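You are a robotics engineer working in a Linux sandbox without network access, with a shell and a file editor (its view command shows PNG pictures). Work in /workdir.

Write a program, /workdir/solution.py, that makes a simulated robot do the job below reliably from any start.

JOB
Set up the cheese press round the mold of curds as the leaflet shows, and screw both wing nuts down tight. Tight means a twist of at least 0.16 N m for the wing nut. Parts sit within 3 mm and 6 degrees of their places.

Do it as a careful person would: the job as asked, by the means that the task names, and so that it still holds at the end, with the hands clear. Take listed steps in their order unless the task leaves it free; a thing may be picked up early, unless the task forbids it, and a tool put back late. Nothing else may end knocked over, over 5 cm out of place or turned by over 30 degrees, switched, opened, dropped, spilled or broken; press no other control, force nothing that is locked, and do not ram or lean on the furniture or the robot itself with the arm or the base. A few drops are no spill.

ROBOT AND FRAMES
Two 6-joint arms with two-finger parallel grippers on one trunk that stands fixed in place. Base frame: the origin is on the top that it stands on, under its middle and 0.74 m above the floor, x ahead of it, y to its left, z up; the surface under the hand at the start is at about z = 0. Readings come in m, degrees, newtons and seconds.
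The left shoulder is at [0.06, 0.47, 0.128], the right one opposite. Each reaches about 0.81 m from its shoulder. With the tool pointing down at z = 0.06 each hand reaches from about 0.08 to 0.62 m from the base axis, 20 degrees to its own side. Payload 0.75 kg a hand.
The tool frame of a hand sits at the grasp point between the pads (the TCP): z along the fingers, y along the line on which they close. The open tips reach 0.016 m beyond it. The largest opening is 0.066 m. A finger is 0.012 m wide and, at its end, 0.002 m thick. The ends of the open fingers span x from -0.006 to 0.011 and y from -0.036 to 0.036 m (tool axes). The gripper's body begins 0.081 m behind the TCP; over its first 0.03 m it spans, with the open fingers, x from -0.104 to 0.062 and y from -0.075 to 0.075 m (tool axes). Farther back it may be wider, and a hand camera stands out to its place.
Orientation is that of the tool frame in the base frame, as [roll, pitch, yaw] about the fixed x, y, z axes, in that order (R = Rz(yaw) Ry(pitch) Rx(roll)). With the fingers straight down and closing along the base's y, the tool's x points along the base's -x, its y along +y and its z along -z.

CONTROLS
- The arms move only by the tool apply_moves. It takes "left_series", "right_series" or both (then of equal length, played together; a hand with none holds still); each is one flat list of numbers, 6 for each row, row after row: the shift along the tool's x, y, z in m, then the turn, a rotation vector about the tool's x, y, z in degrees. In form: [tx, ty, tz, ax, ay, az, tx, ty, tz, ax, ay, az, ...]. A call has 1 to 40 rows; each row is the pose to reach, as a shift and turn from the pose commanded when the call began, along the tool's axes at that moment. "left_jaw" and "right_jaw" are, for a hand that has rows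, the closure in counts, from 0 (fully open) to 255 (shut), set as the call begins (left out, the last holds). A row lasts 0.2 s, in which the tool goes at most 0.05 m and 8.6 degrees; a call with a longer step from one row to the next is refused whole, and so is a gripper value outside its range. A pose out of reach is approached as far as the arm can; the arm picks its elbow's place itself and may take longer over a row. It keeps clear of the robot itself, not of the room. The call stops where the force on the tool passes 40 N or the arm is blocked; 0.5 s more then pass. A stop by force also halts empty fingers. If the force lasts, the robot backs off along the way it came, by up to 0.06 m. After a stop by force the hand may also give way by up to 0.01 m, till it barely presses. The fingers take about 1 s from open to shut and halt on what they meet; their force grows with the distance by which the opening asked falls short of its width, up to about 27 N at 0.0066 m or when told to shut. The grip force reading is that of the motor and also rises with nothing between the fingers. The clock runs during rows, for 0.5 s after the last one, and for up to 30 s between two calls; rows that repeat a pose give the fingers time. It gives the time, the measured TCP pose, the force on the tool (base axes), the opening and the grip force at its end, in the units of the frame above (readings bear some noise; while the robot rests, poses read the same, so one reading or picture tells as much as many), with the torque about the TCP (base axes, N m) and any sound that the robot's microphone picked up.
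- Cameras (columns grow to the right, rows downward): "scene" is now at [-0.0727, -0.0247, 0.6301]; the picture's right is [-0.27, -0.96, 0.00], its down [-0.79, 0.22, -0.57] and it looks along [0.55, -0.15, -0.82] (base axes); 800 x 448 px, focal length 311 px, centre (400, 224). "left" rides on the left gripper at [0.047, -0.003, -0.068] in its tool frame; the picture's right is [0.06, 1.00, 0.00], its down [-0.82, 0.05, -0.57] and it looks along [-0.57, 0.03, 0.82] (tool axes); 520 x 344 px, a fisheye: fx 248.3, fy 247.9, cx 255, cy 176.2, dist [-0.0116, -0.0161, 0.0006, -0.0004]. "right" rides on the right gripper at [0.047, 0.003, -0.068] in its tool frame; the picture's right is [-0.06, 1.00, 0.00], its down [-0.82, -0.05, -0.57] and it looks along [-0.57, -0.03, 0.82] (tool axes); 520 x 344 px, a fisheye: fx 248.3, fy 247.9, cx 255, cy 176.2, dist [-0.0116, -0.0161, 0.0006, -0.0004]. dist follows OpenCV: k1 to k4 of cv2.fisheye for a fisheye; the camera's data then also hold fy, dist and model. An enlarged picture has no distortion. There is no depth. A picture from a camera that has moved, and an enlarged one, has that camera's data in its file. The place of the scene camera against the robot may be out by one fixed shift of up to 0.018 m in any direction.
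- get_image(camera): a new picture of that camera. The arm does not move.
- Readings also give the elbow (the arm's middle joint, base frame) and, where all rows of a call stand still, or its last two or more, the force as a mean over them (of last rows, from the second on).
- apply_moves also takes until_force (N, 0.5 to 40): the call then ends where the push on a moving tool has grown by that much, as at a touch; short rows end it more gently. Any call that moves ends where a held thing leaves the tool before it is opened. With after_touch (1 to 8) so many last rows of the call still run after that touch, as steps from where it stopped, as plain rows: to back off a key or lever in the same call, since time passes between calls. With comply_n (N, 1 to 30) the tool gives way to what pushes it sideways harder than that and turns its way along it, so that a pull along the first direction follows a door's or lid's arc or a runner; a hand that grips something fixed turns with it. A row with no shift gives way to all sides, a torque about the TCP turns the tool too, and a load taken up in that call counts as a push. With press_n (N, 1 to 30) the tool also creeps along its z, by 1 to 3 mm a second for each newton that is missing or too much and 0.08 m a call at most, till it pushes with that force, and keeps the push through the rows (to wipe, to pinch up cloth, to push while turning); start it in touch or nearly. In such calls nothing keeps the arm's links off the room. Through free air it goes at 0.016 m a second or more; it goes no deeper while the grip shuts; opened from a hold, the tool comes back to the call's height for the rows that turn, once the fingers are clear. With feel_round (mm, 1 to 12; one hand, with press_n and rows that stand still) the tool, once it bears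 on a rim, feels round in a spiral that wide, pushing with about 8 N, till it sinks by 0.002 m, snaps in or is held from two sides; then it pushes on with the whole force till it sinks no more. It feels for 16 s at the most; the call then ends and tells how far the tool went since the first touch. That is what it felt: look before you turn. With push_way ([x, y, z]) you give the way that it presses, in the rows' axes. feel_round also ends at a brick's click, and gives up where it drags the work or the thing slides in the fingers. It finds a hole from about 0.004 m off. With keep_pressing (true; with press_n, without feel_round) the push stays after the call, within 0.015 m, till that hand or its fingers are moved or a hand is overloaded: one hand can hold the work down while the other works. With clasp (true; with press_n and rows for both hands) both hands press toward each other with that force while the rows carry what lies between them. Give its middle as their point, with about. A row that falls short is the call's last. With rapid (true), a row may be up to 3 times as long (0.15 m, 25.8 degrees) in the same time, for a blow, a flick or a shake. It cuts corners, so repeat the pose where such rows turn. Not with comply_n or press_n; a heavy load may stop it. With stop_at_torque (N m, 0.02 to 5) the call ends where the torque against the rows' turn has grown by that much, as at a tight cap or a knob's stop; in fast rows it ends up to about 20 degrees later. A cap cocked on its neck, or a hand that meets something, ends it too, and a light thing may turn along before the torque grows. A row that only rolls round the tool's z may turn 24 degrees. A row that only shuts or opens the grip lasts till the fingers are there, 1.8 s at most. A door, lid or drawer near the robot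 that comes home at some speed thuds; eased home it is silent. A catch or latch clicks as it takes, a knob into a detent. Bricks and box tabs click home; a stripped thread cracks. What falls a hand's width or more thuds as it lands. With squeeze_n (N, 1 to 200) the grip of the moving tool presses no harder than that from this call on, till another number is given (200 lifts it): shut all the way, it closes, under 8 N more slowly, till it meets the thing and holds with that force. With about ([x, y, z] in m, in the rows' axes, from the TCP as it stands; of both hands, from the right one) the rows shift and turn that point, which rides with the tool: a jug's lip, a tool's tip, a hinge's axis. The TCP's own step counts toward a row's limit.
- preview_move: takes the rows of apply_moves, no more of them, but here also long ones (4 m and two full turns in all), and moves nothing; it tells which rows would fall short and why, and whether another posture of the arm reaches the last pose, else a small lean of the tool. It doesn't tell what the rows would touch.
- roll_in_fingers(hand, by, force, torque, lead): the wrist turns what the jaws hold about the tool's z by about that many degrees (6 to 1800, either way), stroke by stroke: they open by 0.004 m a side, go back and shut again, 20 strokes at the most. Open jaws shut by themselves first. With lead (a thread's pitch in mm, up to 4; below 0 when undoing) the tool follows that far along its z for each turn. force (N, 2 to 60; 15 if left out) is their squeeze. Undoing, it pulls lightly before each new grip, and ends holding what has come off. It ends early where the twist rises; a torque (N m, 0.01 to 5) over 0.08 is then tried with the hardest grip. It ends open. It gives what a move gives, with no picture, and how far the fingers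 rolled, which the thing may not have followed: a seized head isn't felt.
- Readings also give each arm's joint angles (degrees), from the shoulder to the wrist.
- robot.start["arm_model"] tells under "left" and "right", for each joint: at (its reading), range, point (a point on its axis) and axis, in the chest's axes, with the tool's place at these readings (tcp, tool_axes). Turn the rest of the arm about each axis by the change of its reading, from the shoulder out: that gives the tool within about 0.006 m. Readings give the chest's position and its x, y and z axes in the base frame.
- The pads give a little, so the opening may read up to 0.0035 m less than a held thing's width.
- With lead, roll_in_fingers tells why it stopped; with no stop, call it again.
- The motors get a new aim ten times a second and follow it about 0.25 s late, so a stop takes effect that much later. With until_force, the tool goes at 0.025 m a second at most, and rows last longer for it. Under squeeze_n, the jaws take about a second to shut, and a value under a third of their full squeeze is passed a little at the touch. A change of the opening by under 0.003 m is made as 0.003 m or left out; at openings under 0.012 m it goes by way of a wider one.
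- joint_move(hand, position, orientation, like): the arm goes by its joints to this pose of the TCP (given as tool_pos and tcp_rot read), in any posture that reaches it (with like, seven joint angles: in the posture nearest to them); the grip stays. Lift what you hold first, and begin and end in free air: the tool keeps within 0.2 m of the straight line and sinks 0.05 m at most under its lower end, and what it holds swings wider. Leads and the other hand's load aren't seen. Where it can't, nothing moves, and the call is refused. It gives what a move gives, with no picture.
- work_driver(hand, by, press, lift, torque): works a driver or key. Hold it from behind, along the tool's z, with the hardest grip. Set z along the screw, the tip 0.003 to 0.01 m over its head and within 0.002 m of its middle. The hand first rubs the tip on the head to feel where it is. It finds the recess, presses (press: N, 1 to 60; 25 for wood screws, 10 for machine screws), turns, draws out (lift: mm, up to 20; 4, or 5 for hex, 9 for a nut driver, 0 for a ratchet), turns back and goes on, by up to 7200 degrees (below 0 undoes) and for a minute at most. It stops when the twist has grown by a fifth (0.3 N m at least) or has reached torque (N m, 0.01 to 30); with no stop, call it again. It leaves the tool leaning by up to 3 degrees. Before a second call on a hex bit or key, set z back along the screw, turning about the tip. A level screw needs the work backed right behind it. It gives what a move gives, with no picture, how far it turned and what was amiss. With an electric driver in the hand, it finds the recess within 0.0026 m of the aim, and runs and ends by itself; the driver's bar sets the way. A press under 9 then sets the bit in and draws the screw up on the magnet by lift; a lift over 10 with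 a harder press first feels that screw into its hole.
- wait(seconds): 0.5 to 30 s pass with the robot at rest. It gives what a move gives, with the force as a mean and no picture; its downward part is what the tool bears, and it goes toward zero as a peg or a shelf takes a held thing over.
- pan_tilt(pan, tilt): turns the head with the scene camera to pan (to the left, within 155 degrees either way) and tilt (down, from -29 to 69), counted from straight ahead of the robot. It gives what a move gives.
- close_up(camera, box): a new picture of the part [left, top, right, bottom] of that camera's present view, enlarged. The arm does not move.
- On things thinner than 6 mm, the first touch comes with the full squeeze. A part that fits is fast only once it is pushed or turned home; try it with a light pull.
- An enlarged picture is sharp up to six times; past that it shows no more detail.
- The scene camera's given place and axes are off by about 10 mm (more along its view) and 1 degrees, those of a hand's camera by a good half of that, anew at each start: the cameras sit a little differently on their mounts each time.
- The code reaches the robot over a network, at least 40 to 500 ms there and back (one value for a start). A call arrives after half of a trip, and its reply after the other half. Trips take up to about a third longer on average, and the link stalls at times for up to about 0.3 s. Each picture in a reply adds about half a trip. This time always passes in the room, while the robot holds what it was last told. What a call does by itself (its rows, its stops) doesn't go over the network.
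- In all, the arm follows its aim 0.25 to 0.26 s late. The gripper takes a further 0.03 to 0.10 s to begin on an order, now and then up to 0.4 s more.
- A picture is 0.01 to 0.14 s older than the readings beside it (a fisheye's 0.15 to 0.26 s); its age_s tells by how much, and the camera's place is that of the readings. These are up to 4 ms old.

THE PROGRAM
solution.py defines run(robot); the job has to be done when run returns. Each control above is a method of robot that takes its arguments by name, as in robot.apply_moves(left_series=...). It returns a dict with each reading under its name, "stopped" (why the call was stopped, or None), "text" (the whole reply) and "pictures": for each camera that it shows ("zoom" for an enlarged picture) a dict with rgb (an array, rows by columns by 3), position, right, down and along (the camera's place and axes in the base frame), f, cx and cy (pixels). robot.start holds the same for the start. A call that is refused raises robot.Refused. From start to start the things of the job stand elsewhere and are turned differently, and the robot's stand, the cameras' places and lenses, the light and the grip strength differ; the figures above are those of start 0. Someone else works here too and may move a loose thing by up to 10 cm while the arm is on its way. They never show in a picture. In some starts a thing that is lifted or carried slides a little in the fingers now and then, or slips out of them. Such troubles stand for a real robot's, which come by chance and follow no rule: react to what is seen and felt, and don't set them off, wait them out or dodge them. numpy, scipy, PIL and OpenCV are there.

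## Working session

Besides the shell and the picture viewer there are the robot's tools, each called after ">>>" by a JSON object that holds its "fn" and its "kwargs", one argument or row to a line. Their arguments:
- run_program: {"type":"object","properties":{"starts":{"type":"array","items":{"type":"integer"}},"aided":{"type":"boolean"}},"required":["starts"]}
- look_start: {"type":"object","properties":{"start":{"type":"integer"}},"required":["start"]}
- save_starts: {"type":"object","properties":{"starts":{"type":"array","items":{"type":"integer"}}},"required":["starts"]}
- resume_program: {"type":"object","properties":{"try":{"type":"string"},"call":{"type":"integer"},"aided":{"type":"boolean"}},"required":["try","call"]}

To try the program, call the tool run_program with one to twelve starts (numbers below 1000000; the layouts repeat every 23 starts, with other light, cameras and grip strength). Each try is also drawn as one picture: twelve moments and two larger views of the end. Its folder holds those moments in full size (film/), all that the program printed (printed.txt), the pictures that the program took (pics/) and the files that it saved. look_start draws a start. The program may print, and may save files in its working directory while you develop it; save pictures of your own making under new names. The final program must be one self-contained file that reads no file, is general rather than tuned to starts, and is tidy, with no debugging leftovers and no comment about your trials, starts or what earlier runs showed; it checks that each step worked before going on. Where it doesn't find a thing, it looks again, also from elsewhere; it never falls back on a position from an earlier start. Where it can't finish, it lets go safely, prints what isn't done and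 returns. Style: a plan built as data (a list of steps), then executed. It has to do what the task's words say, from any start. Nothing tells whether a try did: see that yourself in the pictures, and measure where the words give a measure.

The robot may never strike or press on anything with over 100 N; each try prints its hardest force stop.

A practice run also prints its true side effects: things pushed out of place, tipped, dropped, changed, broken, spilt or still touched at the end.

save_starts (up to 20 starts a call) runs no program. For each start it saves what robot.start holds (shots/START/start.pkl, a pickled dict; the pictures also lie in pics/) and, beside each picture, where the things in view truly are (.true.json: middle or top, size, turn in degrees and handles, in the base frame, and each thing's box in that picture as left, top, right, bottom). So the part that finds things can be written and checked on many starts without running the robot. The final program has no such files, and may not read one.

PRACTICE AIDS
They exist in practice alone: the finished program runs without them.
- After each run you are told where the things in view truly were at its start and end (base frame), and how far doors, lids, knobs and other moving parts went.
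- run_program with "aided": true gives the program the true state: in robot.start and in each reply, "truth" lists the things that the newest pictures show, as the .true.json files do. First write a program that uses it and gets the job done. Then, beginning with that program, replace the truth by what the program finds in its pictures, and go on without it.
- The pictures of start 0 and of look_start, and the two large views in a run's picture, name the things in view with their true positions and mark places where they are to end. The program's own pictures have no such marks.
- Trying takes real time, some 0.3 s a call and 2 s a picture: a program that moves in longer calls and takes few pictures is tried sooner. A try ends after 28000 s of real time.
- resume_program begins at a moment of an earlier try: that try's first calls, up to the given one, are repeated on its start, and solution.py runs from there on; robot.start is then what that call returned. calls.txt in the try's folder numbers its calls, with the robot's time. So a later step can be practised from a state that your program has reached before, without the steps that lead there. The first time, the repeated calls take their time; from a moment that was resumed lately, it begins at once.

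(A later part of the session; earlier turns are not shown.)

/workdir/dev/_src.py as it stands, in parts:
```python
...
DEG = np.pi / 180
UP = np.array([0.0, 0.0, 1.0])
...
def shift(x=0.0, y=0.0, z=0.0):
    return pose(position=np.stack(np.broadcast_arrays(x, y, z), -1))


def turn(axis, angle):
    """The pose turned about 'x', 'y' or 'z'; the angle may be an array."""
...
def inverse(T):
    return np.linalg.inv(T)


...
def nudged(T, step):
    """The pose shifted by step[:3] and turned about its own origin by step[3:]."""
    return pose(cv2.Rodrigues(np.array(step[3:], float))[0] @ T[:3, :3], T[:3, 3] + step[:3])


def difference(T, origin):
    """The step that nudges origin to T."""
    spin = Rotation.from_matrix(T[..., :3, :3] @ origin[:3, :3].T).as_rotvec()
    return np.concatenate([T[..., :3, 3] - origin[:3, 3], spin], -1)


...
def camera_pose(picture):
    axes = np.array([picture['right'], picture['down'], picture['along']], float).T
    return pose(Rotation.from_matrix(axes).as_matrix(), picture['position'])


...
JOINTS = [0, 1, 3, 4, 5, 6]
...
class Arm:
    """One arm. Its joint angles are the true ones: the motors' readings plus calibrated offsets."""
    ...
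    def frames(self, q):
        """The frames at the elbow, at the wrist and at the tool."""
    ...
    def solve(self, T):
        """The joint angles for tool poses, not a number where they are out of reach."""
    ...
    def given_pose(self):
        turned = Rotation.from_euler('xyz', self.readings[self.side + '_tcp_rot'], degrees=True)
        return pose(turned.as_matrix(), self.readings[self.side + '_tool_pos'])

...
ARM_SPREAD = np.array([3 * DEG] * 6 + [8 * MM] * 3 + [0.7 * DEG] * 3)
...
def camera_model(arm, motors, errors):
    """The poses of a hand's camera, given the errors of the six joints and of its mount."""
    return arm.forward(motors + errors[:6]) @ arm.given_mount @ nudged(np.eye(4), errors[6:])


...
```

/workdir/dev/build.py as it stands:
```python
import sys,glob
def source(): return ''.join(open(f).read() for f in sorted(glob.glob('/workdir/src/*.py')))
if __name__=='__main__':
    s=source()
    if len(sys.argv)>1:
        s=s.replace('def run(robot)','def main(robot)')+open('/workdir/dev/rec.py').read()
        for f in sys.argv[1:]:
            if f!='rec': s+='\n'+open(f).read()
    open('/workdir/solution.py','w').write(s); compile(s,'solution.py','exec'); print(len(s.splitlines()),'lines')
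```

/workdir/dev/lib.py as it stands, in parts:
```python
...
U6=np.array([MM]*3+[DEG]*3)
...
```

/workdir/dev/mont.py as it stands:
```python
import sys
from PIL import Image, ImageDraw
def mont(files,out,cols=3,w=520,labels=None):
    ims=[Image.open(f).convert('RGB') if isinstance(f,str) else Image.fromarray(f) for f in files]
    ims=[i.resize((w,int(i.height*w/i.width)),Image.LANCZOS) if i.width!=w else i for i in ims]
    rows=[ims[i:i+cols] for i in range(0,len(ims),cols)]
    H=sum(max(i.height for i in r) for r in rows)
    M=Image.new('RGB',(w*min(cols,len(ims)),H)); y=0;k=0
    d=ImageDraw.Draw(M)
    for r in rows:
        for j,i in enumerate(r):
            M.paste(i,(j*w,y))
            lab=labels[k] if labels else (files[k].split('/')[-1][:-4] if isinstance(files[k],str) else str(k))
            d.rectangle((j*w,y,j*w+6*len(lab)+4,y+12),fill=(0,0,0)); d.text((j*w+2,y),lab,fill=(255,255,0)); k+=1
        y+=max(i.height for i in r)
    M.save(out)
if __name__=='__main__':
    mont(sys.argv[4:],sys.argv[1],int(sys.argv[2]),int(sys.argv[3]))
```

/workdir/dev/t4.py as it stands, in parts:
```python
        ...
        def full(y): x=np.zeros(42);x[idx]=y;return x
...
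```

```bash
cd /workdir; cat > dev/t9.py <<'EOF'
from lib import *
def load(d):
    c=pickle.load(open(d+'/cal.pkl','rb')); L=pickle.load(open(d+'/log.pkl','rb'))
    class R0: start=L[0][2]
    arms={s:Arm(R0,s) for s in('left','right')}
    T=pickle.load(open(d+'/ba.pkl','rb'))[1:]; out=[]; prev={}
    for i,(n,k,r) in enumerate(L):
        if n=='close_up' and k['camera']!='scene':
            a=arms[k['camera']]; m=a.solve(camera_pose(r['pictures']['zoom'])@inverse(a.given_mount))
            j=i-1; qs=[]
            for n2,k2,r2 in L[:i][::-1]:
                if n2=='apply_moves': a.readings=r2; qs.append(a.q)
                if len(qs)==2: break
            out.append((a,m,T[len(out)],np.sign(qs[0]-qs[1]),m-qs[0]))
    return arms,out
def tau(a,q):
    e,w,t=a.frames(q); s=a.shoulder; E=e[:3,3];W=w[:3,3];P=t[:3,3]
    ax=[UP,e[:3,1],e[:3,1],e[:3,0],w[:3,1],w[:3,0]]; pt=[s,s,E,W,W,W]
    coms=[(s+E)/2,(E+W)/2,W+(P-W)*.45]; o=np.zeros(6)
    for j in range(6):
        for k,(c,m) in enumerate(zip(coms,[.8,.8,.9])):
            if j<=[1,3,5][k]: o[j]+=ax[j]@np.cross(c-pt[j],[0,0,-9.81*m])
    return o
for d,cy in(('runs/008_start4',0),('runs/008_start0',-0.05)):
    arms,O=load(d); print(d,'creep',np.abs([o[4] for o in O]).max(0)/DEG)
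    TA=[tau(a,m) for a,m,*_ in O]; L0={a:list(a.links) for a in arms.values()}
    for name,act in(('plain',[]),('freexy',[0]),('compl',[1]),('compl+xy',[0,1]),('links',[2]),('back',[3]),('gravback',[4]),('scale',[5]),('all',[1,2,3,4,5])):
        sg=np.concatenate([np.array([0.02,0.02,0.01])*(0 in act),np.array([0,.01,.01,.03,.03,0])*(1 in act),np.array([.003]*3)*(2 in act),np.full(6,0.005)*(3 in act),np.array([0,.01,.01,.01,.01,0])*(4 in act),np.full(6,0.01)*(5 in act),ARM_SPREAD,ARM_SPREAD])
        def f(x,raw=False):
            e=x*sg; P=shift(0.305+e[0],cy+e[1],0.003)@turn('z',e[2]); r=[]
            for (a,m,T,dr,_),t in zip(O,TA):
                a.links=L0[a]+e[9:12]; own=e[30:42] if a.side=='left' else e[42:]
                mm=m+e[3:9]*t+e[12:18]*dr+e[18:24]*np.tanh(t/0.05)+e[24:30]*m
                r.append(difference(camera_model(a,mm,own)@inverse(T),P)/U6)
            r=np.array(r)
            return r if raw else np.r_[x,(r/np.array([.3]*3+[.06]*3)).ravel()]
        r=least_squares(f,np.zeros(len(sg))); e=r.x*sg
        print(name,round(2*r.cost),f(r.x,True).std(0),[e[s]*k for i,(s,k) in enumerate(((slice(0,3),1e3),(slice(3,9),1/DEG),(slice(9,12),1e3),(slice(12,18),1/DEG),(slice(18,24),1/DEG),(slice(24,30),100))) if i in act],e[30:36]/DEG,e[42:48]/DEG)
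EOF
python3 dev/t9.py
```

```text
runs/008_start4 creep [0.45 0.69 1.36 0.27 0.66 0.5 ]
plain 1105 [0.43 0.56 0.53 0.18 0.2  0.17] [] [ 0.02  0.19 -0.05  0.97  1.1   1.14] [-1.16 -0.03 -0.38  1.75  1.4   3.68]
freexy 135 [0.33 0.26 0.43 0.05 0.08 0.03] [array([-5.68,  0.73, -5.78])] [-0.52 -0.12  0.46  1.02  1.09  0.94] [-0.69 -0.18 -0.09  1.78  1.4   4.29]
compl 1029 [0.36 0.53 0.51 0.2  0.18 0.17] [array([ 0.  ,  0.02,  0.42, -0.19, -0.55, -0.  ])] [ 0.04  0.15 -1.69  0.97  1.12  1.11] [-1.18 -0.08 -1.97  1.77  1.36  3.68]
compl+xy 120 [0.33 0.27 0.38 0.05 0.07 0.03] [array([-5.72,  0.71, -5.74]), array([ 0.  ,  0.02,  0.16, -0.  , -0.09,  0.  ])] [-0.52 -0.31 -0.15  1.01  1.09  0.95] [-0.7  -0.38 -0.68  1.8   1.38  4.26]
links 851 [0.37 0.45 0.38 0.17 0.18 0.17] [array([1.87, 1.16, 1.4 ])] [-0.03 -0.06  0.34  1.02  1.1   1.07] [-1.12 -0.29  0.03  1.7   1.37  3.73]
back 1062 [0.42 0.52 0.54 0.19 0.19 0.17] [array([-0.02, -0.  , -0.03,  0.03, -0.03,  0.01])] [ 0.03  0.22 -0.04  0.97  1.07  1.13] [-1.17  0.   -0.39  1.77  1.39  3.68]
gravback 1060 [0.41 0.58 0.51 0.2  0.18 0.17] [array([ 0.  ,  0.01, -0.01, -0.07, -0.04,  0.  ])] [ 0.04  0.24 -0.03  0.95  1.07  1.13] [-1.17  0.01 -0.34  1.75  1.36  3.69]
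scale 949 [0.52 0.48 0.51 0.18 0.18 0.17] [array([-0.8 , -0.11,  0.07,  0.18,  0.59, -0.03])] [-0.42  0.45 -0.01  0.96  0.32  1.14] [-0.71  0.22 -0.39  1.74  0.67  3.7 ]
all 528 [0.41 0.5  0.4  0.13 0.17 0.1 ] [array([ 0.  ,  0.1 ,  0.69, -0.39, -0.01,  0.  ]), array([2.98, 2.3 , 1.74]), array([-0.02,  0.01, -0.03, -0.04, -0.05, -0.06]), array([-0.  , -0.09, -0.16, -0.02, -0.05, -0.  ]), array([ 0.13,  0.2 ,  0.44, -0.62,  1.02,  0.01])] [ 0.15 -1.13 -2.05  0.96  0.25  1.21] [-1.34 -1.35 -2.39  1.78  0.52  3.51]
runs/008_start0 creep [0.99 0.71 1.33 1.83 0.6  2.3 ]
plain 489 [0.41 0.46 0.54 0.14 0.09 0.14] [] [-0.08  0.53 -0.5   1.37  1.24 -1.47] [ 0.    0.43 -0.55 -0.78  0.66  1.83]
freexy 222 [0.34 0.51 0.42 0.06 0.09 0.09] [array([-3.65,  0.68,  1.02])] [-0.42  0.31 -0.18  1.45  1.26 -1.83] [ 0.36  0.29 -0.34 -0.77  0.63  2.05]
compl 473 [0.39 0.43 0.52 0.14 0.08 0.14] [array([ 0.  , -0.01, -0.1 ,  0.08,  0.23, -0.  ])] [-0.08  0.56 -0.12  1.37  1.22 -1.47] [ 0.    0.44 -0.18 -0.78  0.68  1.83]
compl+xy 173 [0.33 0.47 0.44 0.05 0.07 0.08] [array([-4.22,  0.57,  1.21]), array([ 0.  ,  0.02, -0.1 ,  0.2 ,  0.26, -0.  ])] [-0.49  0.04  0.29  1.46  1.24 -1.88] [ 0.4   0.04  0.13 -0.75  0.64  2.05]
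links 436 [0.35 0.51 0.46 0.13 0.09 0.14] [array([0.78, 0.65, 1.02])] [-0.1   0.35 -0.28  1.39  1.24 -1.49] [ 0.01  0.31 -0.37 -0.8   0.64  1.84]
back 433 [0.44 0.42 0.43 0.13 0.07 0.13] [array([ 0.01, -0.05, -0.06, -0.03, -0.02,  0.01])] [-0.07  0.54 -0.51  1.34  1.24 -1.45] [-0.01  0.38 -0.49 -0.78  0.62  1.83]
gravback 479 [0.41 0.45 0.55 0.14 0.08 0.14] [array([ 0.  ,  0.03, -0.04,  0.03,  0.03,  0.  ])] [-0.08  0.47 -0.46  1.37  1.23 -1.46] [ 0.    0.38 -0.52 -0.78  0.68  1.83]
scale 467 [0.43 0.43 0.49 0.14 0.08 0.14] [array([-0.24, -0.49, -0.38, -0.09, -0.21,  0.01])] [-0.23  0.66 -0.16  1.37  1.29 -1.46] [ 0.15  0.5  -0.16 -0.78  0.73  1.83]
all 261 [0.34 0.41 0.29 0.09 0.08 0.11] [array([ 0.  ,  0.04, -0.17,  0.14,  0.63, -0.  ]), array([1.99, 1.81, 1.38]), array([ 0.01, -0.05, -0.08, -0.04, -0.03, -0.05]), array([ 0.  , -0.02,  0.08,  0.06, -0.04,  0.  ]), array([-0.04, -0.46, -0.34,  0.07,  0.06,  0.02])] [-0.12 -0.39  1.2   1.36  1.02 -1.41] [ 0.   -0.27  0.99 -0.78  0.47  1.74]
```

```bash
cd /workdir; cat > dev/t10.py <<'EOF'
from lib import *
d='runs/008_start0'
L=pickle.load(open(d+'/log.pkl','rb'))
class R0: start=L[0][2]
arms={s:Arm(R0,s) for s in('left','right')}
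for i,(n,k,r) in enumerate(L):
    if n=='apply_moves':
        h='left' if 'left_series' in k else 'right'; a=arms[h]; a.readings=r; print(h,len(k[h+'_series'])//6,r['clock'],a.q/DEG,r['stopped'],r['text'][:0])
    if n=='close_up' and k['camera']!='scene':
        a=arms[k['camera']]; m=a.solve(camera_pose(r['pictures']['zoom'])@inverse(a.given_mount)); print('     pic',(m-a.q)/DEG,r['pictures']['zoom']['age_s'],r.get('clock'),list(r.keys()) if i<12 else '')
EOF
python3 dev/t10.py
```

```text
left 4 1.4 [ -0.12  -3.12  83.9    0.2  100.32  -0.28] None 
left 7 3.4 [ 23.36 -23.48  99.58  -0.35 103.61  23.38] None 
right 2 4.3 [ -3.74 -15.    82.67  -0.06 113.13  -3.76] None 
right 4 5.7 [-23.52 -23.22  99.54   0.24 103.89 -23.36] None 
left 26 13.8 [ -57.09   38.36   39.16  -14.95   96.75 -159.4 ] None 
     pic [-0.03  0.71 -1.33 -0.02  0.6  -0.21] 0.239 None ['stopped', 'text', '1.68 times; it has an f, cx and cy of its own', 'truth', 'pictures']
left 9 16.6 [ -79.66   39.14   45.14   22.34   89.35 -148.9 ] None 
     pic [-0.03  0.42 -0.72  0.02  0.32  0.01] 0.22 None ['stopped', 'text', '1.49 times; it has an f, cx and cy of its own', 'truth', 'pictures']
left 8 19.1 [ -77.85   -5.38  107.35   12.7    48.82 -120.86] None 
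     pic [-0.1   0.11 -0.08  0.06 -0.01 -0.16] 0.238 None 
left 4 21.0 [ -76.33    4.48  100.45   20.25   46.81 -105.75] None 
     pic [-0.06  0.1  -0.03  0.13 -0.07 -0.09] 0.237 None 
left 15 25.1 [-79.87  33.07  44.44  18.81  93.82 -10.65] None 
     pic [ 0.09 -0.02  0.06  0.01 -0.04  0.07] 0.228 None 
left 6 27.5 [-57.16  40.43  32.   -16.04  98.97   5.25] None 
     pic [ 0.15  0.07 -0.07 -0.06  0.03  0.11] 0.24 None 
left 13 31.2 [-80.54   9.41  93.59  33.53  54.06  15.42] None 
     pic [ 0.15  0.01  0.02  0.07 -0.11  0.05] 0.222 None 
left 9 34.3 [-69.78  -9.32 118.58   8.32  32.8   80.2 ] None 
     pic [ 0.3   0.16 -0.22 -0.29  0.03  0.44] 0.222 None 
left 6 36.9 [-60.07   8.48  71.88  -5.47  71.05 111.47] None 
left 5 38.5 [-51.19  26.51  55.04 -18.34  79.52 142.11] None 
     pic [ 0.05  0.56 -0.96 -0.02  0.35 -0.15] 0.224 None 
left 30 46.0 [ 25.5  -23.6  100.28  -3.04 102.36  26.76] None 
right 20 50.7 [ 37.17  32.8   61.42  34.24  94.63 135.46] None 
     pic [ 0.02 -0.63  1.17 -0.03 -0.5  -0.34] 0.182 None 
right 13 55.0 [ 74.34  32.07  41.85 -21.28 105.45 118.66] None 
     pic [ 0.07 -0.55  0.73 -0.05 -0.25  0.11] 0.2 None 
right 13 58.9 [ 81.9   -5.31 111.03 -32.72  57.21  70.89] None 
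     pic [ 0.05  0.06 -0.21  0.13  0.15 -0.12] 0.181 None 
right 7 61.8 [ 63.64 -12.66  96.44 -32.49  78.99  70.78] None 
right 15 65.3 [ 24.78  36.35  60.73  43.83 104.42  60.25] None 
     pic [-0.01 -0.16  0.49 -0.1  -0.21 -0.31] 0.201 None 
right 19 70.7 [ 37.71  -5.37  96.92  25.29  75.6  -43.08] None 
     pic [ 0.37 -0.08 -0.09 -0.09 -0.    0.4 ] 0.177 None 
right 11 74.5 [ 65.16 -14.58  98.38 -16.9   87.29 -55.78] None 
right 14 77.9 [ 92.09  -9.5  129.52 -59.1   55.78 -69.09] None 
     pic [ 0.57  0.09  0.25 -0.1   0.23  0.59] 0.181 None 
right 3 80.0 [ 89.4   -6.53 121.92 -52.85  49.17 -79.95] None 
     pic [ 0.61  0.09  0.13 -0.2   0.37  0.69] 0.184 None 
right 8 83.2 [ 71.24 -13.75 107.33 -52.26  70.83 -79.94] None 
right 15 86.8 [  28.24   19.48   71.35   30.15   94.88 -111.19] None 
     pic [ 0.29 -0.52  0.59 -0.06 -0.2   0.22] 0.193 None 
right 6 89.6 [  40.29  -11.52  105.42   29.24   67.21 -128.96] None 
right 6 91.4 [  52.18  -28.69  139.52   29.95   25.08 -147.04] None 
     pic [ 0.99 -0.48  0.38 -1.83 -0.36  2.3 ] 0.193 None 
right 31 99.4 [-24.53 -23.83  99.93   1.79 103.53 -26.02] None 
```

```bash
cd /workdir; cat > dev/t10.py <<'EOF'
from lib import *
d='runs/008_start0'
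L=pickle.load(open(d+'/log.pkl','rb'))
class R0: start=L[0][2]
arms={s:Arm(R0,s) for s in('left','right')}
for i,(n,k,r) in enumerate(L):
    if n=='apply_moves':
        h='left' if 'left_series' in k else 'right'; a=arms[h]; a.readings=r
    if n=='close_up' and k['camera']!='scene':
        a=arms[k['camera']]; T=camera_pose(r['pictures']['zoom'])@inverse(a.given_mount); D=difference(T,a.given_pose())
        print(a.side,'world',D/U6,'tool',a.given_pose()[:3,:3].T@D[:3]*1e3,a.q/DEG-np.array(a.readings[a.side+'_joint angles'])[JOINTS]*[-a.outward,1,1,-a.outward,1,-a.outward] if 0 else '')
print(L[0][2]['pictures']['left']['position'],L[0][2]['left_tool_pos'],arms['left'].given_mount[:3,3]*1e3,arms['right'].given_mount[:3,3]*1e3)
EOF
python3 dev/t10.py
```

```text
left world [ 0.63 -1.59  0.24  0.01  0.01  0.01] tool [ 1.7  -0.33  0.01] 
left world [-0.02 -1.19 -0.19  0.   -0.01  0.09] tool [ 1.14 -0.3   0.2 ] 
left world [-0.45 -0.65 -0.22 -0.01  0.02  0.02] tool [ 0.73 -0.08  0.36] 
left world [-0.08 -0.56 -0.41 -0.01 -0.07 -0.03] tool [ 0.37 -0.24  0.55] 
left world [ 0.81  0.27 -0.13  0.03 -0.02  0.01] tool [-0.02  0.77  0.37] 
left world [ 1.18  0.47 -0.28 -0.02  0.04  0.02] tool [-0.03  1.3  -0.04] 
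left world [ 1.34  0.17  0.02 -0.03 -0.08  0.04] tool [0.68 0.99 0.61] 
left world [ 1.85 -0.31  0.21  0.01  0.    0.05] tool [1.55 0.94 0.54] 
left world [ 1.67 -1.46  0.25 -0.04  0.03  0.07] tool [1.95 1.02 0.35] 
right world [-2.13 -1.37 -0.55  0.03 -0.05  0.02] tool [-1.9  -1.51  0.91] 
right world [-0.78 -1.36  1.23  0.08 -0.1   0.04] tool [-0.92 -1.22 -1.28] 
right world [-0.44  0.56  0.6  -0.02  0.07  0.03] tool [-0.19  0.71 -0.57] 
right world [-0.71 -0.57 -1.15 -0.01 -0.03  0.06] tool [-0.63 -0.96  0.91] 
right world [-1.64  1.45  0.92  0.   -0.    0.02] tool [-1.27  2.   -0.02] 
right world [-2.66 -0.46 -1.56 -0.04 -0.03  0.06] tool [-2.95 -0.19 -0.98] 
right world [-2.98 -0.19 -1.07 -0.03 -0.04 -0.05] tool [-2.83 -0.85 -1.15] 
right world [-3.09  0.66  0.86 -0.08 -0.03 -0.  ] tool [-2.89  1.44  0.52] 
right world [-3.64 -0.16 -0.49 -0.12 -0.07 -0.06] tool [-3.58  0.23 -0.78] 
[0.35 0.47 0.27] [0.3953, 0.4697, 0.2033] [ 46.14  -3.4  -67.85] [ 48.64   2.8  -68.51]
```

```bash
cd /workdir; sed -i 's/out.append((a,m,T\[len(out)\]/out.append((a,qs[0],T[len(out)]/' dev/t9.py; python3 dev/t9.py | cut -c1-330
```

```text
runs/008_start4 creep [0.45 0.69 1.36 0.27 0.66 0.5 ]
plain 1062 [0.38 0.58 0.59 0.18 0.17 0.18] [] [ 0.14  0.29 -0.13  0.91  1.07  1.23] [-1.06 -0.18 -0.09  1.75  1.35  3.81]
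freexy 171 [0.37 0.32 0.41 0.06 0.1  0.04] [array([-5.59,  1.53, -3.22])] [-0.35 -0.07  0.48  0.96  1.06  0.95] [-0.55 -0.26  0.08  1.78  1.36  4.33]
compl 1011 [0.38 0.62 0.57 0.19 0.16 0.17] [array([ 0.  ,  0.01,  0.38, -0.13, -0.57, -0.  ])] [ 0.16  0.27 -1.61  0.9   1.1   1.22] [-1.08 -0.21 -1.53  1.76  1.33  3.8 ]
compl+xy 160 [0.38 0.31 0.38 0.06 0.09 0.04] [array([-5.69,  1.5 , -3.23]), array([ 0.  ,  0.02,  0.12,  0.05, -0.08, -0.  ])] [-0.35 -0.24  0.04  0.95  1.06  0.96] [-0.56 -0.43 -0.34  1.8   1.35  4.3 ]
links 861 [0.34 0.52 0.45 0.17 0.16 0.18] [array([1.53, 1.17, 1.24])] [0.09 0.05 0.22 0.95 1.07 1.18] [-1.02 -0.43  0.28  1.7   1.33  3.85]
back 1023 [0.38 0.53 0.62 0.18 0.16 0.18] [array([-0.02,  0.01, -0.02,  0.02, -0.04,  0.  ])] [ 0.14  0.31 -0.13  0.91  1.04  1.23] [-1.07 -0.16 -0.1   1.76  1.34  3.8 ]
gravback 1021 [0.39 0.65 0.58 0.19 0.16 0.17] [array([ 0.  ,  0.01, -0.01, -0.05, -0.06,  0.  ])] [ 0.17  0.33 -0.11  0.88  1.05  1.24] [-1.08 -0.15 -0.06  1.75  1.32  3.81]
scale 926 [0.52 0.55 0.57 0.18 0.16 0.17] [array([-0.63,  0.14,  0.32,  0.15,  0.73, -0.04])] [-0.2   0.47 -0.34  0.89  0.26  1.24] [-0.72 -0.01 -0.34  1.74  0.6   3.82]
all 529 [0.43 0.6  0.49 0.12 0.16 0.1 ] [array([ 0.  ,  0.07,  0.64, -0.12,  0.2 , -0.  ]), array([2.87, 2.2 , 1.73]), array([-0.02,  0.01, -0.02, -0.03, -0.06, -0.05]), array([-0.  , -0.08, -0.16, -0.05, -0.08,  0.  ]), array([ 0.32,  0.7 ,  0.7 , -0.45,  1.18,  0.  ])] [ 0.39 -0.92 -2.22  0.88  0.16  1.3 ] [-1.35 -1.4  -2.19  
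runs/008_start0 creep [0.99 0.71 1.33 1.83 0.6  2.3 ]
plain 411 [0.37 0.41 0.65 0.13 0.09 0.11] [] [-0.01  0.64 -0.65  1.36  1.23 -1.43] [ 0.16  0.28 -0.33 -0.81  0.6   1.93]
freexy 163 [0.32 0.39 0.35 0.06 0.09 0.07] [array([-3.23,  1.59,  3.65])] [-0.29  0.34 -0.22  1.45  1.26 -1.88] [ 0.55  0.24 -0.28 -0.79  0.59  2.06]
compl 389 [0.37 0.37 0.56 0.13 0.09 0.11] [array([ 0.  , -0.01, -0.14,  0.07,  0.22,  0.  ])] [-0.02  0.75 -0.12  1.36  1.22 -1.43] [ 0.17  0.36  0.17 -0.81  0.62  1.94]
compl+xy 139 [0.32 0.38 0.36 0.05 0.07 0.06] [array([-3.57,  1.49,  3.72]), array([-0.  ,  0.01, -0.11,  0.15,  0.21, -0.  ])] [-0.33  0.21  0.24  1.46  1.24 -1.9 ] [ 0.58  0.11  0.18 -0.78  0.6   2.06]
links 342 [0.3  0.41 0.53 0.12 0.1  0.1 ] [array([0.76, 0.83, 0.99])] [-0.03  0.44 -0.39  1.38  1.24 -1.46] [ 0.18  0.13 -0.13 -0.83  0.58  1.94]
back 363 [0.39 0.4  0.52 0.12 0.08 0.1 ] [array([ 0.01, -0.06, -0.05, -0.03, -0.01, -0.01])] [-0.01  0.66 -0.66  1.34  1.24 -1.41] [ 0.16  0.24 -0.28 -0.81  0.56  1.92]
gravback 407 [0.37 0.42 0.64 0.13 0.09 0.1 ] [array([ 0.  ,  0.03, -0.03,  0.02,  0.02,  0.  ])] [-0.01  0.59 -0.61  1.36  1.23 -1.42] [ 0.16  0.24 -0.3  -0.81  0.61  1.93]
scale 385 [0.39 0.4  0.56 0.12 0.08 0.11] [array([-0.27, -0.37, -0.2 , -0.1 , -0.09, -0.  ])] [-0.19  0.78 -0.5   1.37  1.23 -1.43] [ 0.33  0.36 -0.16 -0.82  0.6   1.94]
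all 193 [0.27 0.33 0.29 0.08 0.08 0.09] [array([ 0.  ,  0.07, -0.24, -0.14,  0.62, -0.  ]), array([1.91, 1.65, 1.37]), array([ 0.01, -0.06, -0.07, -0.04, -0.02, -0.04]), array([-0.  , -0.03,  0.07,  0.01, -0.04,  0.  ]), array([ 0.09, -0.49, -0.05, -0.38,  0.18,  0.  ])] [ 0.02 -0.36  0.92  1.36  1.01 -1.4 ] [ 0.1  -0.54  1.06 -
```

```bash
cd /workdir; cat > dev/t11.py <<'EOF'
exec(open('dev/t9.py').read().split('for d,cy in')[0])
for d,cy in(('runs/008_start4',0),('runs/008_start0',-0.05)):
    arms,OO=load(d)
    for a in arms.values():
      O=[o for o in OO if o[0] is a]; TA=[tau(a,m) for a,m,*_ in O]; L0=list(a.links); print(d,a.side)
      for name,act in(('base',[0]),('tilt',[0,6]),('compl',[0,1]),('links',[0,2]),('back',[0,3]),('gravback',[0,4]),('scale',[0,5]),('all',[0,1,2,3,4,5,6])):
        sg=np.concatenate([np.array([0.02,0.02,0.01])*(0 in act),np.array([0,.01,.01,.03,.03,0])*(1 in act),np.array([.003]*3)*(2 in act),np.full(6,0.005)*(3 in act),np.array([0,.01,.01,.01,.01,0])*(4 in act),np.full(6,0.01)*(5 in act),np.full(2,0.01)*(6 in act),ARM_SPREAD])
        def f(x,raw=False):
            e=x*sg; P=nudged(shift(0.305+e[0],cy+e[1],0.003+e[2]),np.r_[0,0,0,e[30:32],0]); r=[]
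            for (a,m,T,dr,_),t in zip(O,TA):
                a.links=L0+e[9:12]; own=e[32:]
                mm=m+e[3:9]*t+e[12:18]*dr+e[18:24]*np.tanh(t/0.05)+e[24:30]*m
                r.append(difference(camera_model(a,mm,own)@inverse(T),P)/U6)
            r=np.array(r)
            return r if raw else np.r_[x,(r/np.array([.2]*3+[.05]*3)).ravel()]
        r=least_squares(f,np.zeros(len(sg))); e=r.x*sg
        print('  ',name,round(2*r.cost),f(r.x,True).std(0),*[e[s]*k for i,(s,k) in enumerate(((slice(0,3),1e3),(slice(3,9),1/DEG),(slice(9,12),1e3),(slice(12,18),1/DEG),(slice(18,24),1/DEG),(slice(24,30),100),(slice(30,32),1/DEG))) if i in act and len(act)<5],e[32:38]/DEG,e[38:41]*1e3)
EOF
python3 dev/t11.py
```

```text
runs/008_start4 left
   base 82 [0.22 0.25 0.31 0.04 0.06 0.04] [-4.76  1.73  0.64] [-0.24 -0.07  0.39  0.93  1.11  0.9 ] [3.45 0.84 4.68]
   tilt 43 [0.15 0.17 0.21 0.03 0.05 0.04] [-5.96  0.58 -0.87] [-0.01  0.2 ] [-0.35  0.15  0.29  0.84  1.07  0.78] [3.48 0.73 4.98]
   compl 79 [0.2  0.25 0.29 0.04 0.06 0.04] [-4.87  1.25  0.46] [-0.   -0.01 -0.   -0.07  0.12  0.  ] [-0.28  0.08  0.32  0.94  1.1   0.86] [3.44 0.84 4.67]
   links 81 [0.22 0.24 0.3  0.04 0.06 0.04] [-5.12  2.4   0.75] [-0.45 -0.41  0.35] [-0.24 -0.07  0.4   0.93  1.11  0.9 ] [3.45 1.34 3.95]
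   back 70 [0.23 0.21 0.29 0.04 0.05 0.04] [-4.78  1.58  0.54] [ 0.02  0.01  0.02  0.02 -0.02  0.01] [-0.26 -0.05  0.35  0.95  1.13  0.88] [3.44 0.74 4.85]
   gravback 72 [0.17 0.21 0.32 0.03 0.05 0.04] [-5.05  1.34  0.51] [ 0.   -0.    0.01 -0.01  0.05 -0.  ] [-0.31 -0.02  0.33  0.94  1.1   0.85] [3.44 0.79 4.73]
   scale 70 [0.16 0.27 0.26 0.04 0.06 0.03] [-5.21  1.95  1.21] [ 0.21 -0.17 -0.22  0.06 -0.23 -0.01] [-0.16 -0.15  0.62  0.94  1.35  0.87] [3.42 0.81 4.79]
   all 19 [0.03 0.06 0.13 0.02 0.03 0.03] [-0.16  0.37 -1.01  0.91  0.95  0.78] [3.47 0.67 5.25]
runs/008_start4 right
   base 168 [0.39 0.27 0.42 0.06 0.07 0.03] [-7.17  3.57 -1.13] [-0.32 -0.1  -0.05  1.79  1.32  4.36] [5.09 0.95 6.49]
   tilt 33 [0.16 0.11 0.09 0.03 0.06 0.02] [-4.86  0.9   1.2 ] [-0.08 -0.37] [-0.55 -0.49  0.2   1.6   1.37  4.1 ] [4.89 1.34 5.87]
   compl 159 [0.4  0.25 0.4  0.06 0.07 0.03] [-7.07  4.03 -1.81] [-0.   -0.    0.08  0.03  0.09  0.  ] [-0.31  0.02 -0.43  1.8   1.31  4.37] [5.19 0.73 6.9 ]
   links 164 [0.36 0.29 0.43 0.06 0.07 0.03] [-8.05  1.99 -0.96] [-1.12 -1.1   0.42] [-0.32 -0.07 -0.07  1.79  1.31  4.36] [5.11 1.96 5.03]
   back 122 [0.21 0.25 0.44 0.05 0.07 0.03] [-7.14  4.02 -1.4 ] [-0.03  0.03  0.01  0.02 -0.04 -0.03] [-0.31 -0.01 -0.15  1.82  1.31  4.34] [5.13 0.79 6.52]
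   gravback 167 [0.39 0.27 0.42 0.06 0.07 0.03] [-7.15  3.53 -1.11] [-0.   -0.   -0.    0.   -0.01 -0.  ] [-0.32 -0.1  -0.05  1.79  1.32  4.36] [5.09 0.96 6.48]
   scale 156 [0.34 0.28 0.43 0.05 0.07 0.04] [-7.02  4.34 -1.43] [-0.38 -0.28 -0.11  0.02  0.01 -0.  ] [-0.07  0.16 -0.09  1.79  1.21  4.38] [5.13 1.34 5.84]
   all 18 [0.08 0.07 0.05 0.02 0.04 0.02] [-0.45 -0.25  0.08  1.64  1.42  4.13] [4.95 1.81 5.12]
runs/008_start0 left
   base 145 [0.38 0.45 0.34 0.03 0.06 0.06] [-5.32  0.54  0.24] [-0.53  0.36 -0.26  1.46  1.28 -1.9 ] [-1.86  1.87  9.13]
   tilt 111 [0.36 0.38 0.33 0.03 0.04 0.06] [-3.14  1.17  3.43] [-0.2  -0.29] [-0.37 -0.05 -0.17  1.57  1.3  -1.73] [-1.81  1.61  9.28]
   compl 123 [0.37 0.41 0.33 0.03 0.05 0.06] [-5.06  0.9  -0.56] [-0.   -0.01 -0.19  0.27  0.   -0.  ] [-0.49  0.3   0.65  1.47  1.23 -1.86] [-1.88  1.26  9.9 ]
   links 124 [0.4  0.37 0.3  0.03 0.06 0.06] [-5.74  1.56 -0.5 ] [-1.49 -0.28  0.66] [-0.51  0.41 -0.25  1.46  1.22 -1.89] [-1.81  2.84  7.72]
   back 95 [0.36 0.34 0.21 0.04 0.05 0.05] [-4.82  0.66 -0.48] [ 0.02 -0.04 -0.06 -0.03 -0.02 -0.03] [-0.47  0.33 -0.17  1.43  1.22 -1.81] [-1.91  1.46  9.61]
   gravback 130 [0.37 0.43 0.33 0.03 0.05 0.06] [-5.17  0.84 -0.26] [-0.    0.01 -0.01  0.05 -0.48 -0.  ] [-0.51  0.25 -0.15  1.47  1.74 -1.87] [-1.88  1.42  9.67]
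   scale 121 [0.37 0.4  0.33 0.03 0.05 0.06] [-5.21  1.12 -0.11] [ 0.1  -0.22 -0.25 -0.28 -0.14 -0.01] [-0.43  0.21  0.13  1.46  1.35 -1.86] [-1.86  1.36  9.75]
   all 43 [0.24 0.13 0.13 0.04 0.04 0.04] [-0.29 -0.87  0.74  1.62  1.31 -1.65] [-1.8   2.16  8.39]
runs/008_start0 right
   base 143 [0.26 0.28 0.32 0.08 0.11 0.07] [-1.71  1.09 -0.34] [ 0.36  0.29 -0.33 -0.78  0.58  2.07] [-0.68 -1.39  0.23]
   tilt 114 [0.28 0.26 0.32 0.07 0.08 0.07] [-1.44  1.32  1.09] [ 0.19 -0.1 ] [ 0.34  0.09 -0.33 -0.77  0.61  2.04] [-0.65 -1.46  0.38]
   compl 96 [0.18 0.31 0.31 0.06 0.08 0.04] [-1.86  0.55 -0.91] [-0.    0.02 -0.08  0.19  0.34  0.  ] [ 0.34  0.04  0.11 -0.77  0.55  2.03] [-0.74 -1.62  0.63]
   links 135 [0.17 0.3  0.31 0.08 0.11 0.07] [-1.34  1.67 -0.07] [0.96 0.24 0.21] [ 0.35  0.28 -0.32 -0.78  0.58  2.06] [-0.75 -1.64  0.67]
   back 109 [0.28 0.28 0.27 0.06 0.09 0.06] [-1.81  0.81 -0.58] [ 0.02 -0.02 -0.02 -0.04 -0.01 -0.01] [ 0.35  0.22 -0.22 -0.79  0.54  2.06] [-0.72 -1.39  0.41]
   gravback 115 [0.24 0.29 0.34 0.07 0.09 0.05] [-1.72  1.31 -1.31] [ 0.    0.01 -0.01  0.06  0.05  0.  ] [ 0.37  0.3  -0.32 -0.78  0.57  2.07] [-0.57 -1.76  0.93]
   scale 87 [0.21 0.33 0.28 0.06 0.06 0.04] [-2.24  0.14 -0.36] [ 0.1  -0.01 -0.33 -0.23 -0.36  0.03] [ 0.3   0.05  0.24 -0.77  0.83  2.03] [-0.69 -1.34  0.37]
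   all 26 [0.09 0.08 0.14 0.03 0.05 0.03] [ 0.19 -0.14  1.17 -0.83  1.    1.94] [-0.89 -1.58  0.43]
```

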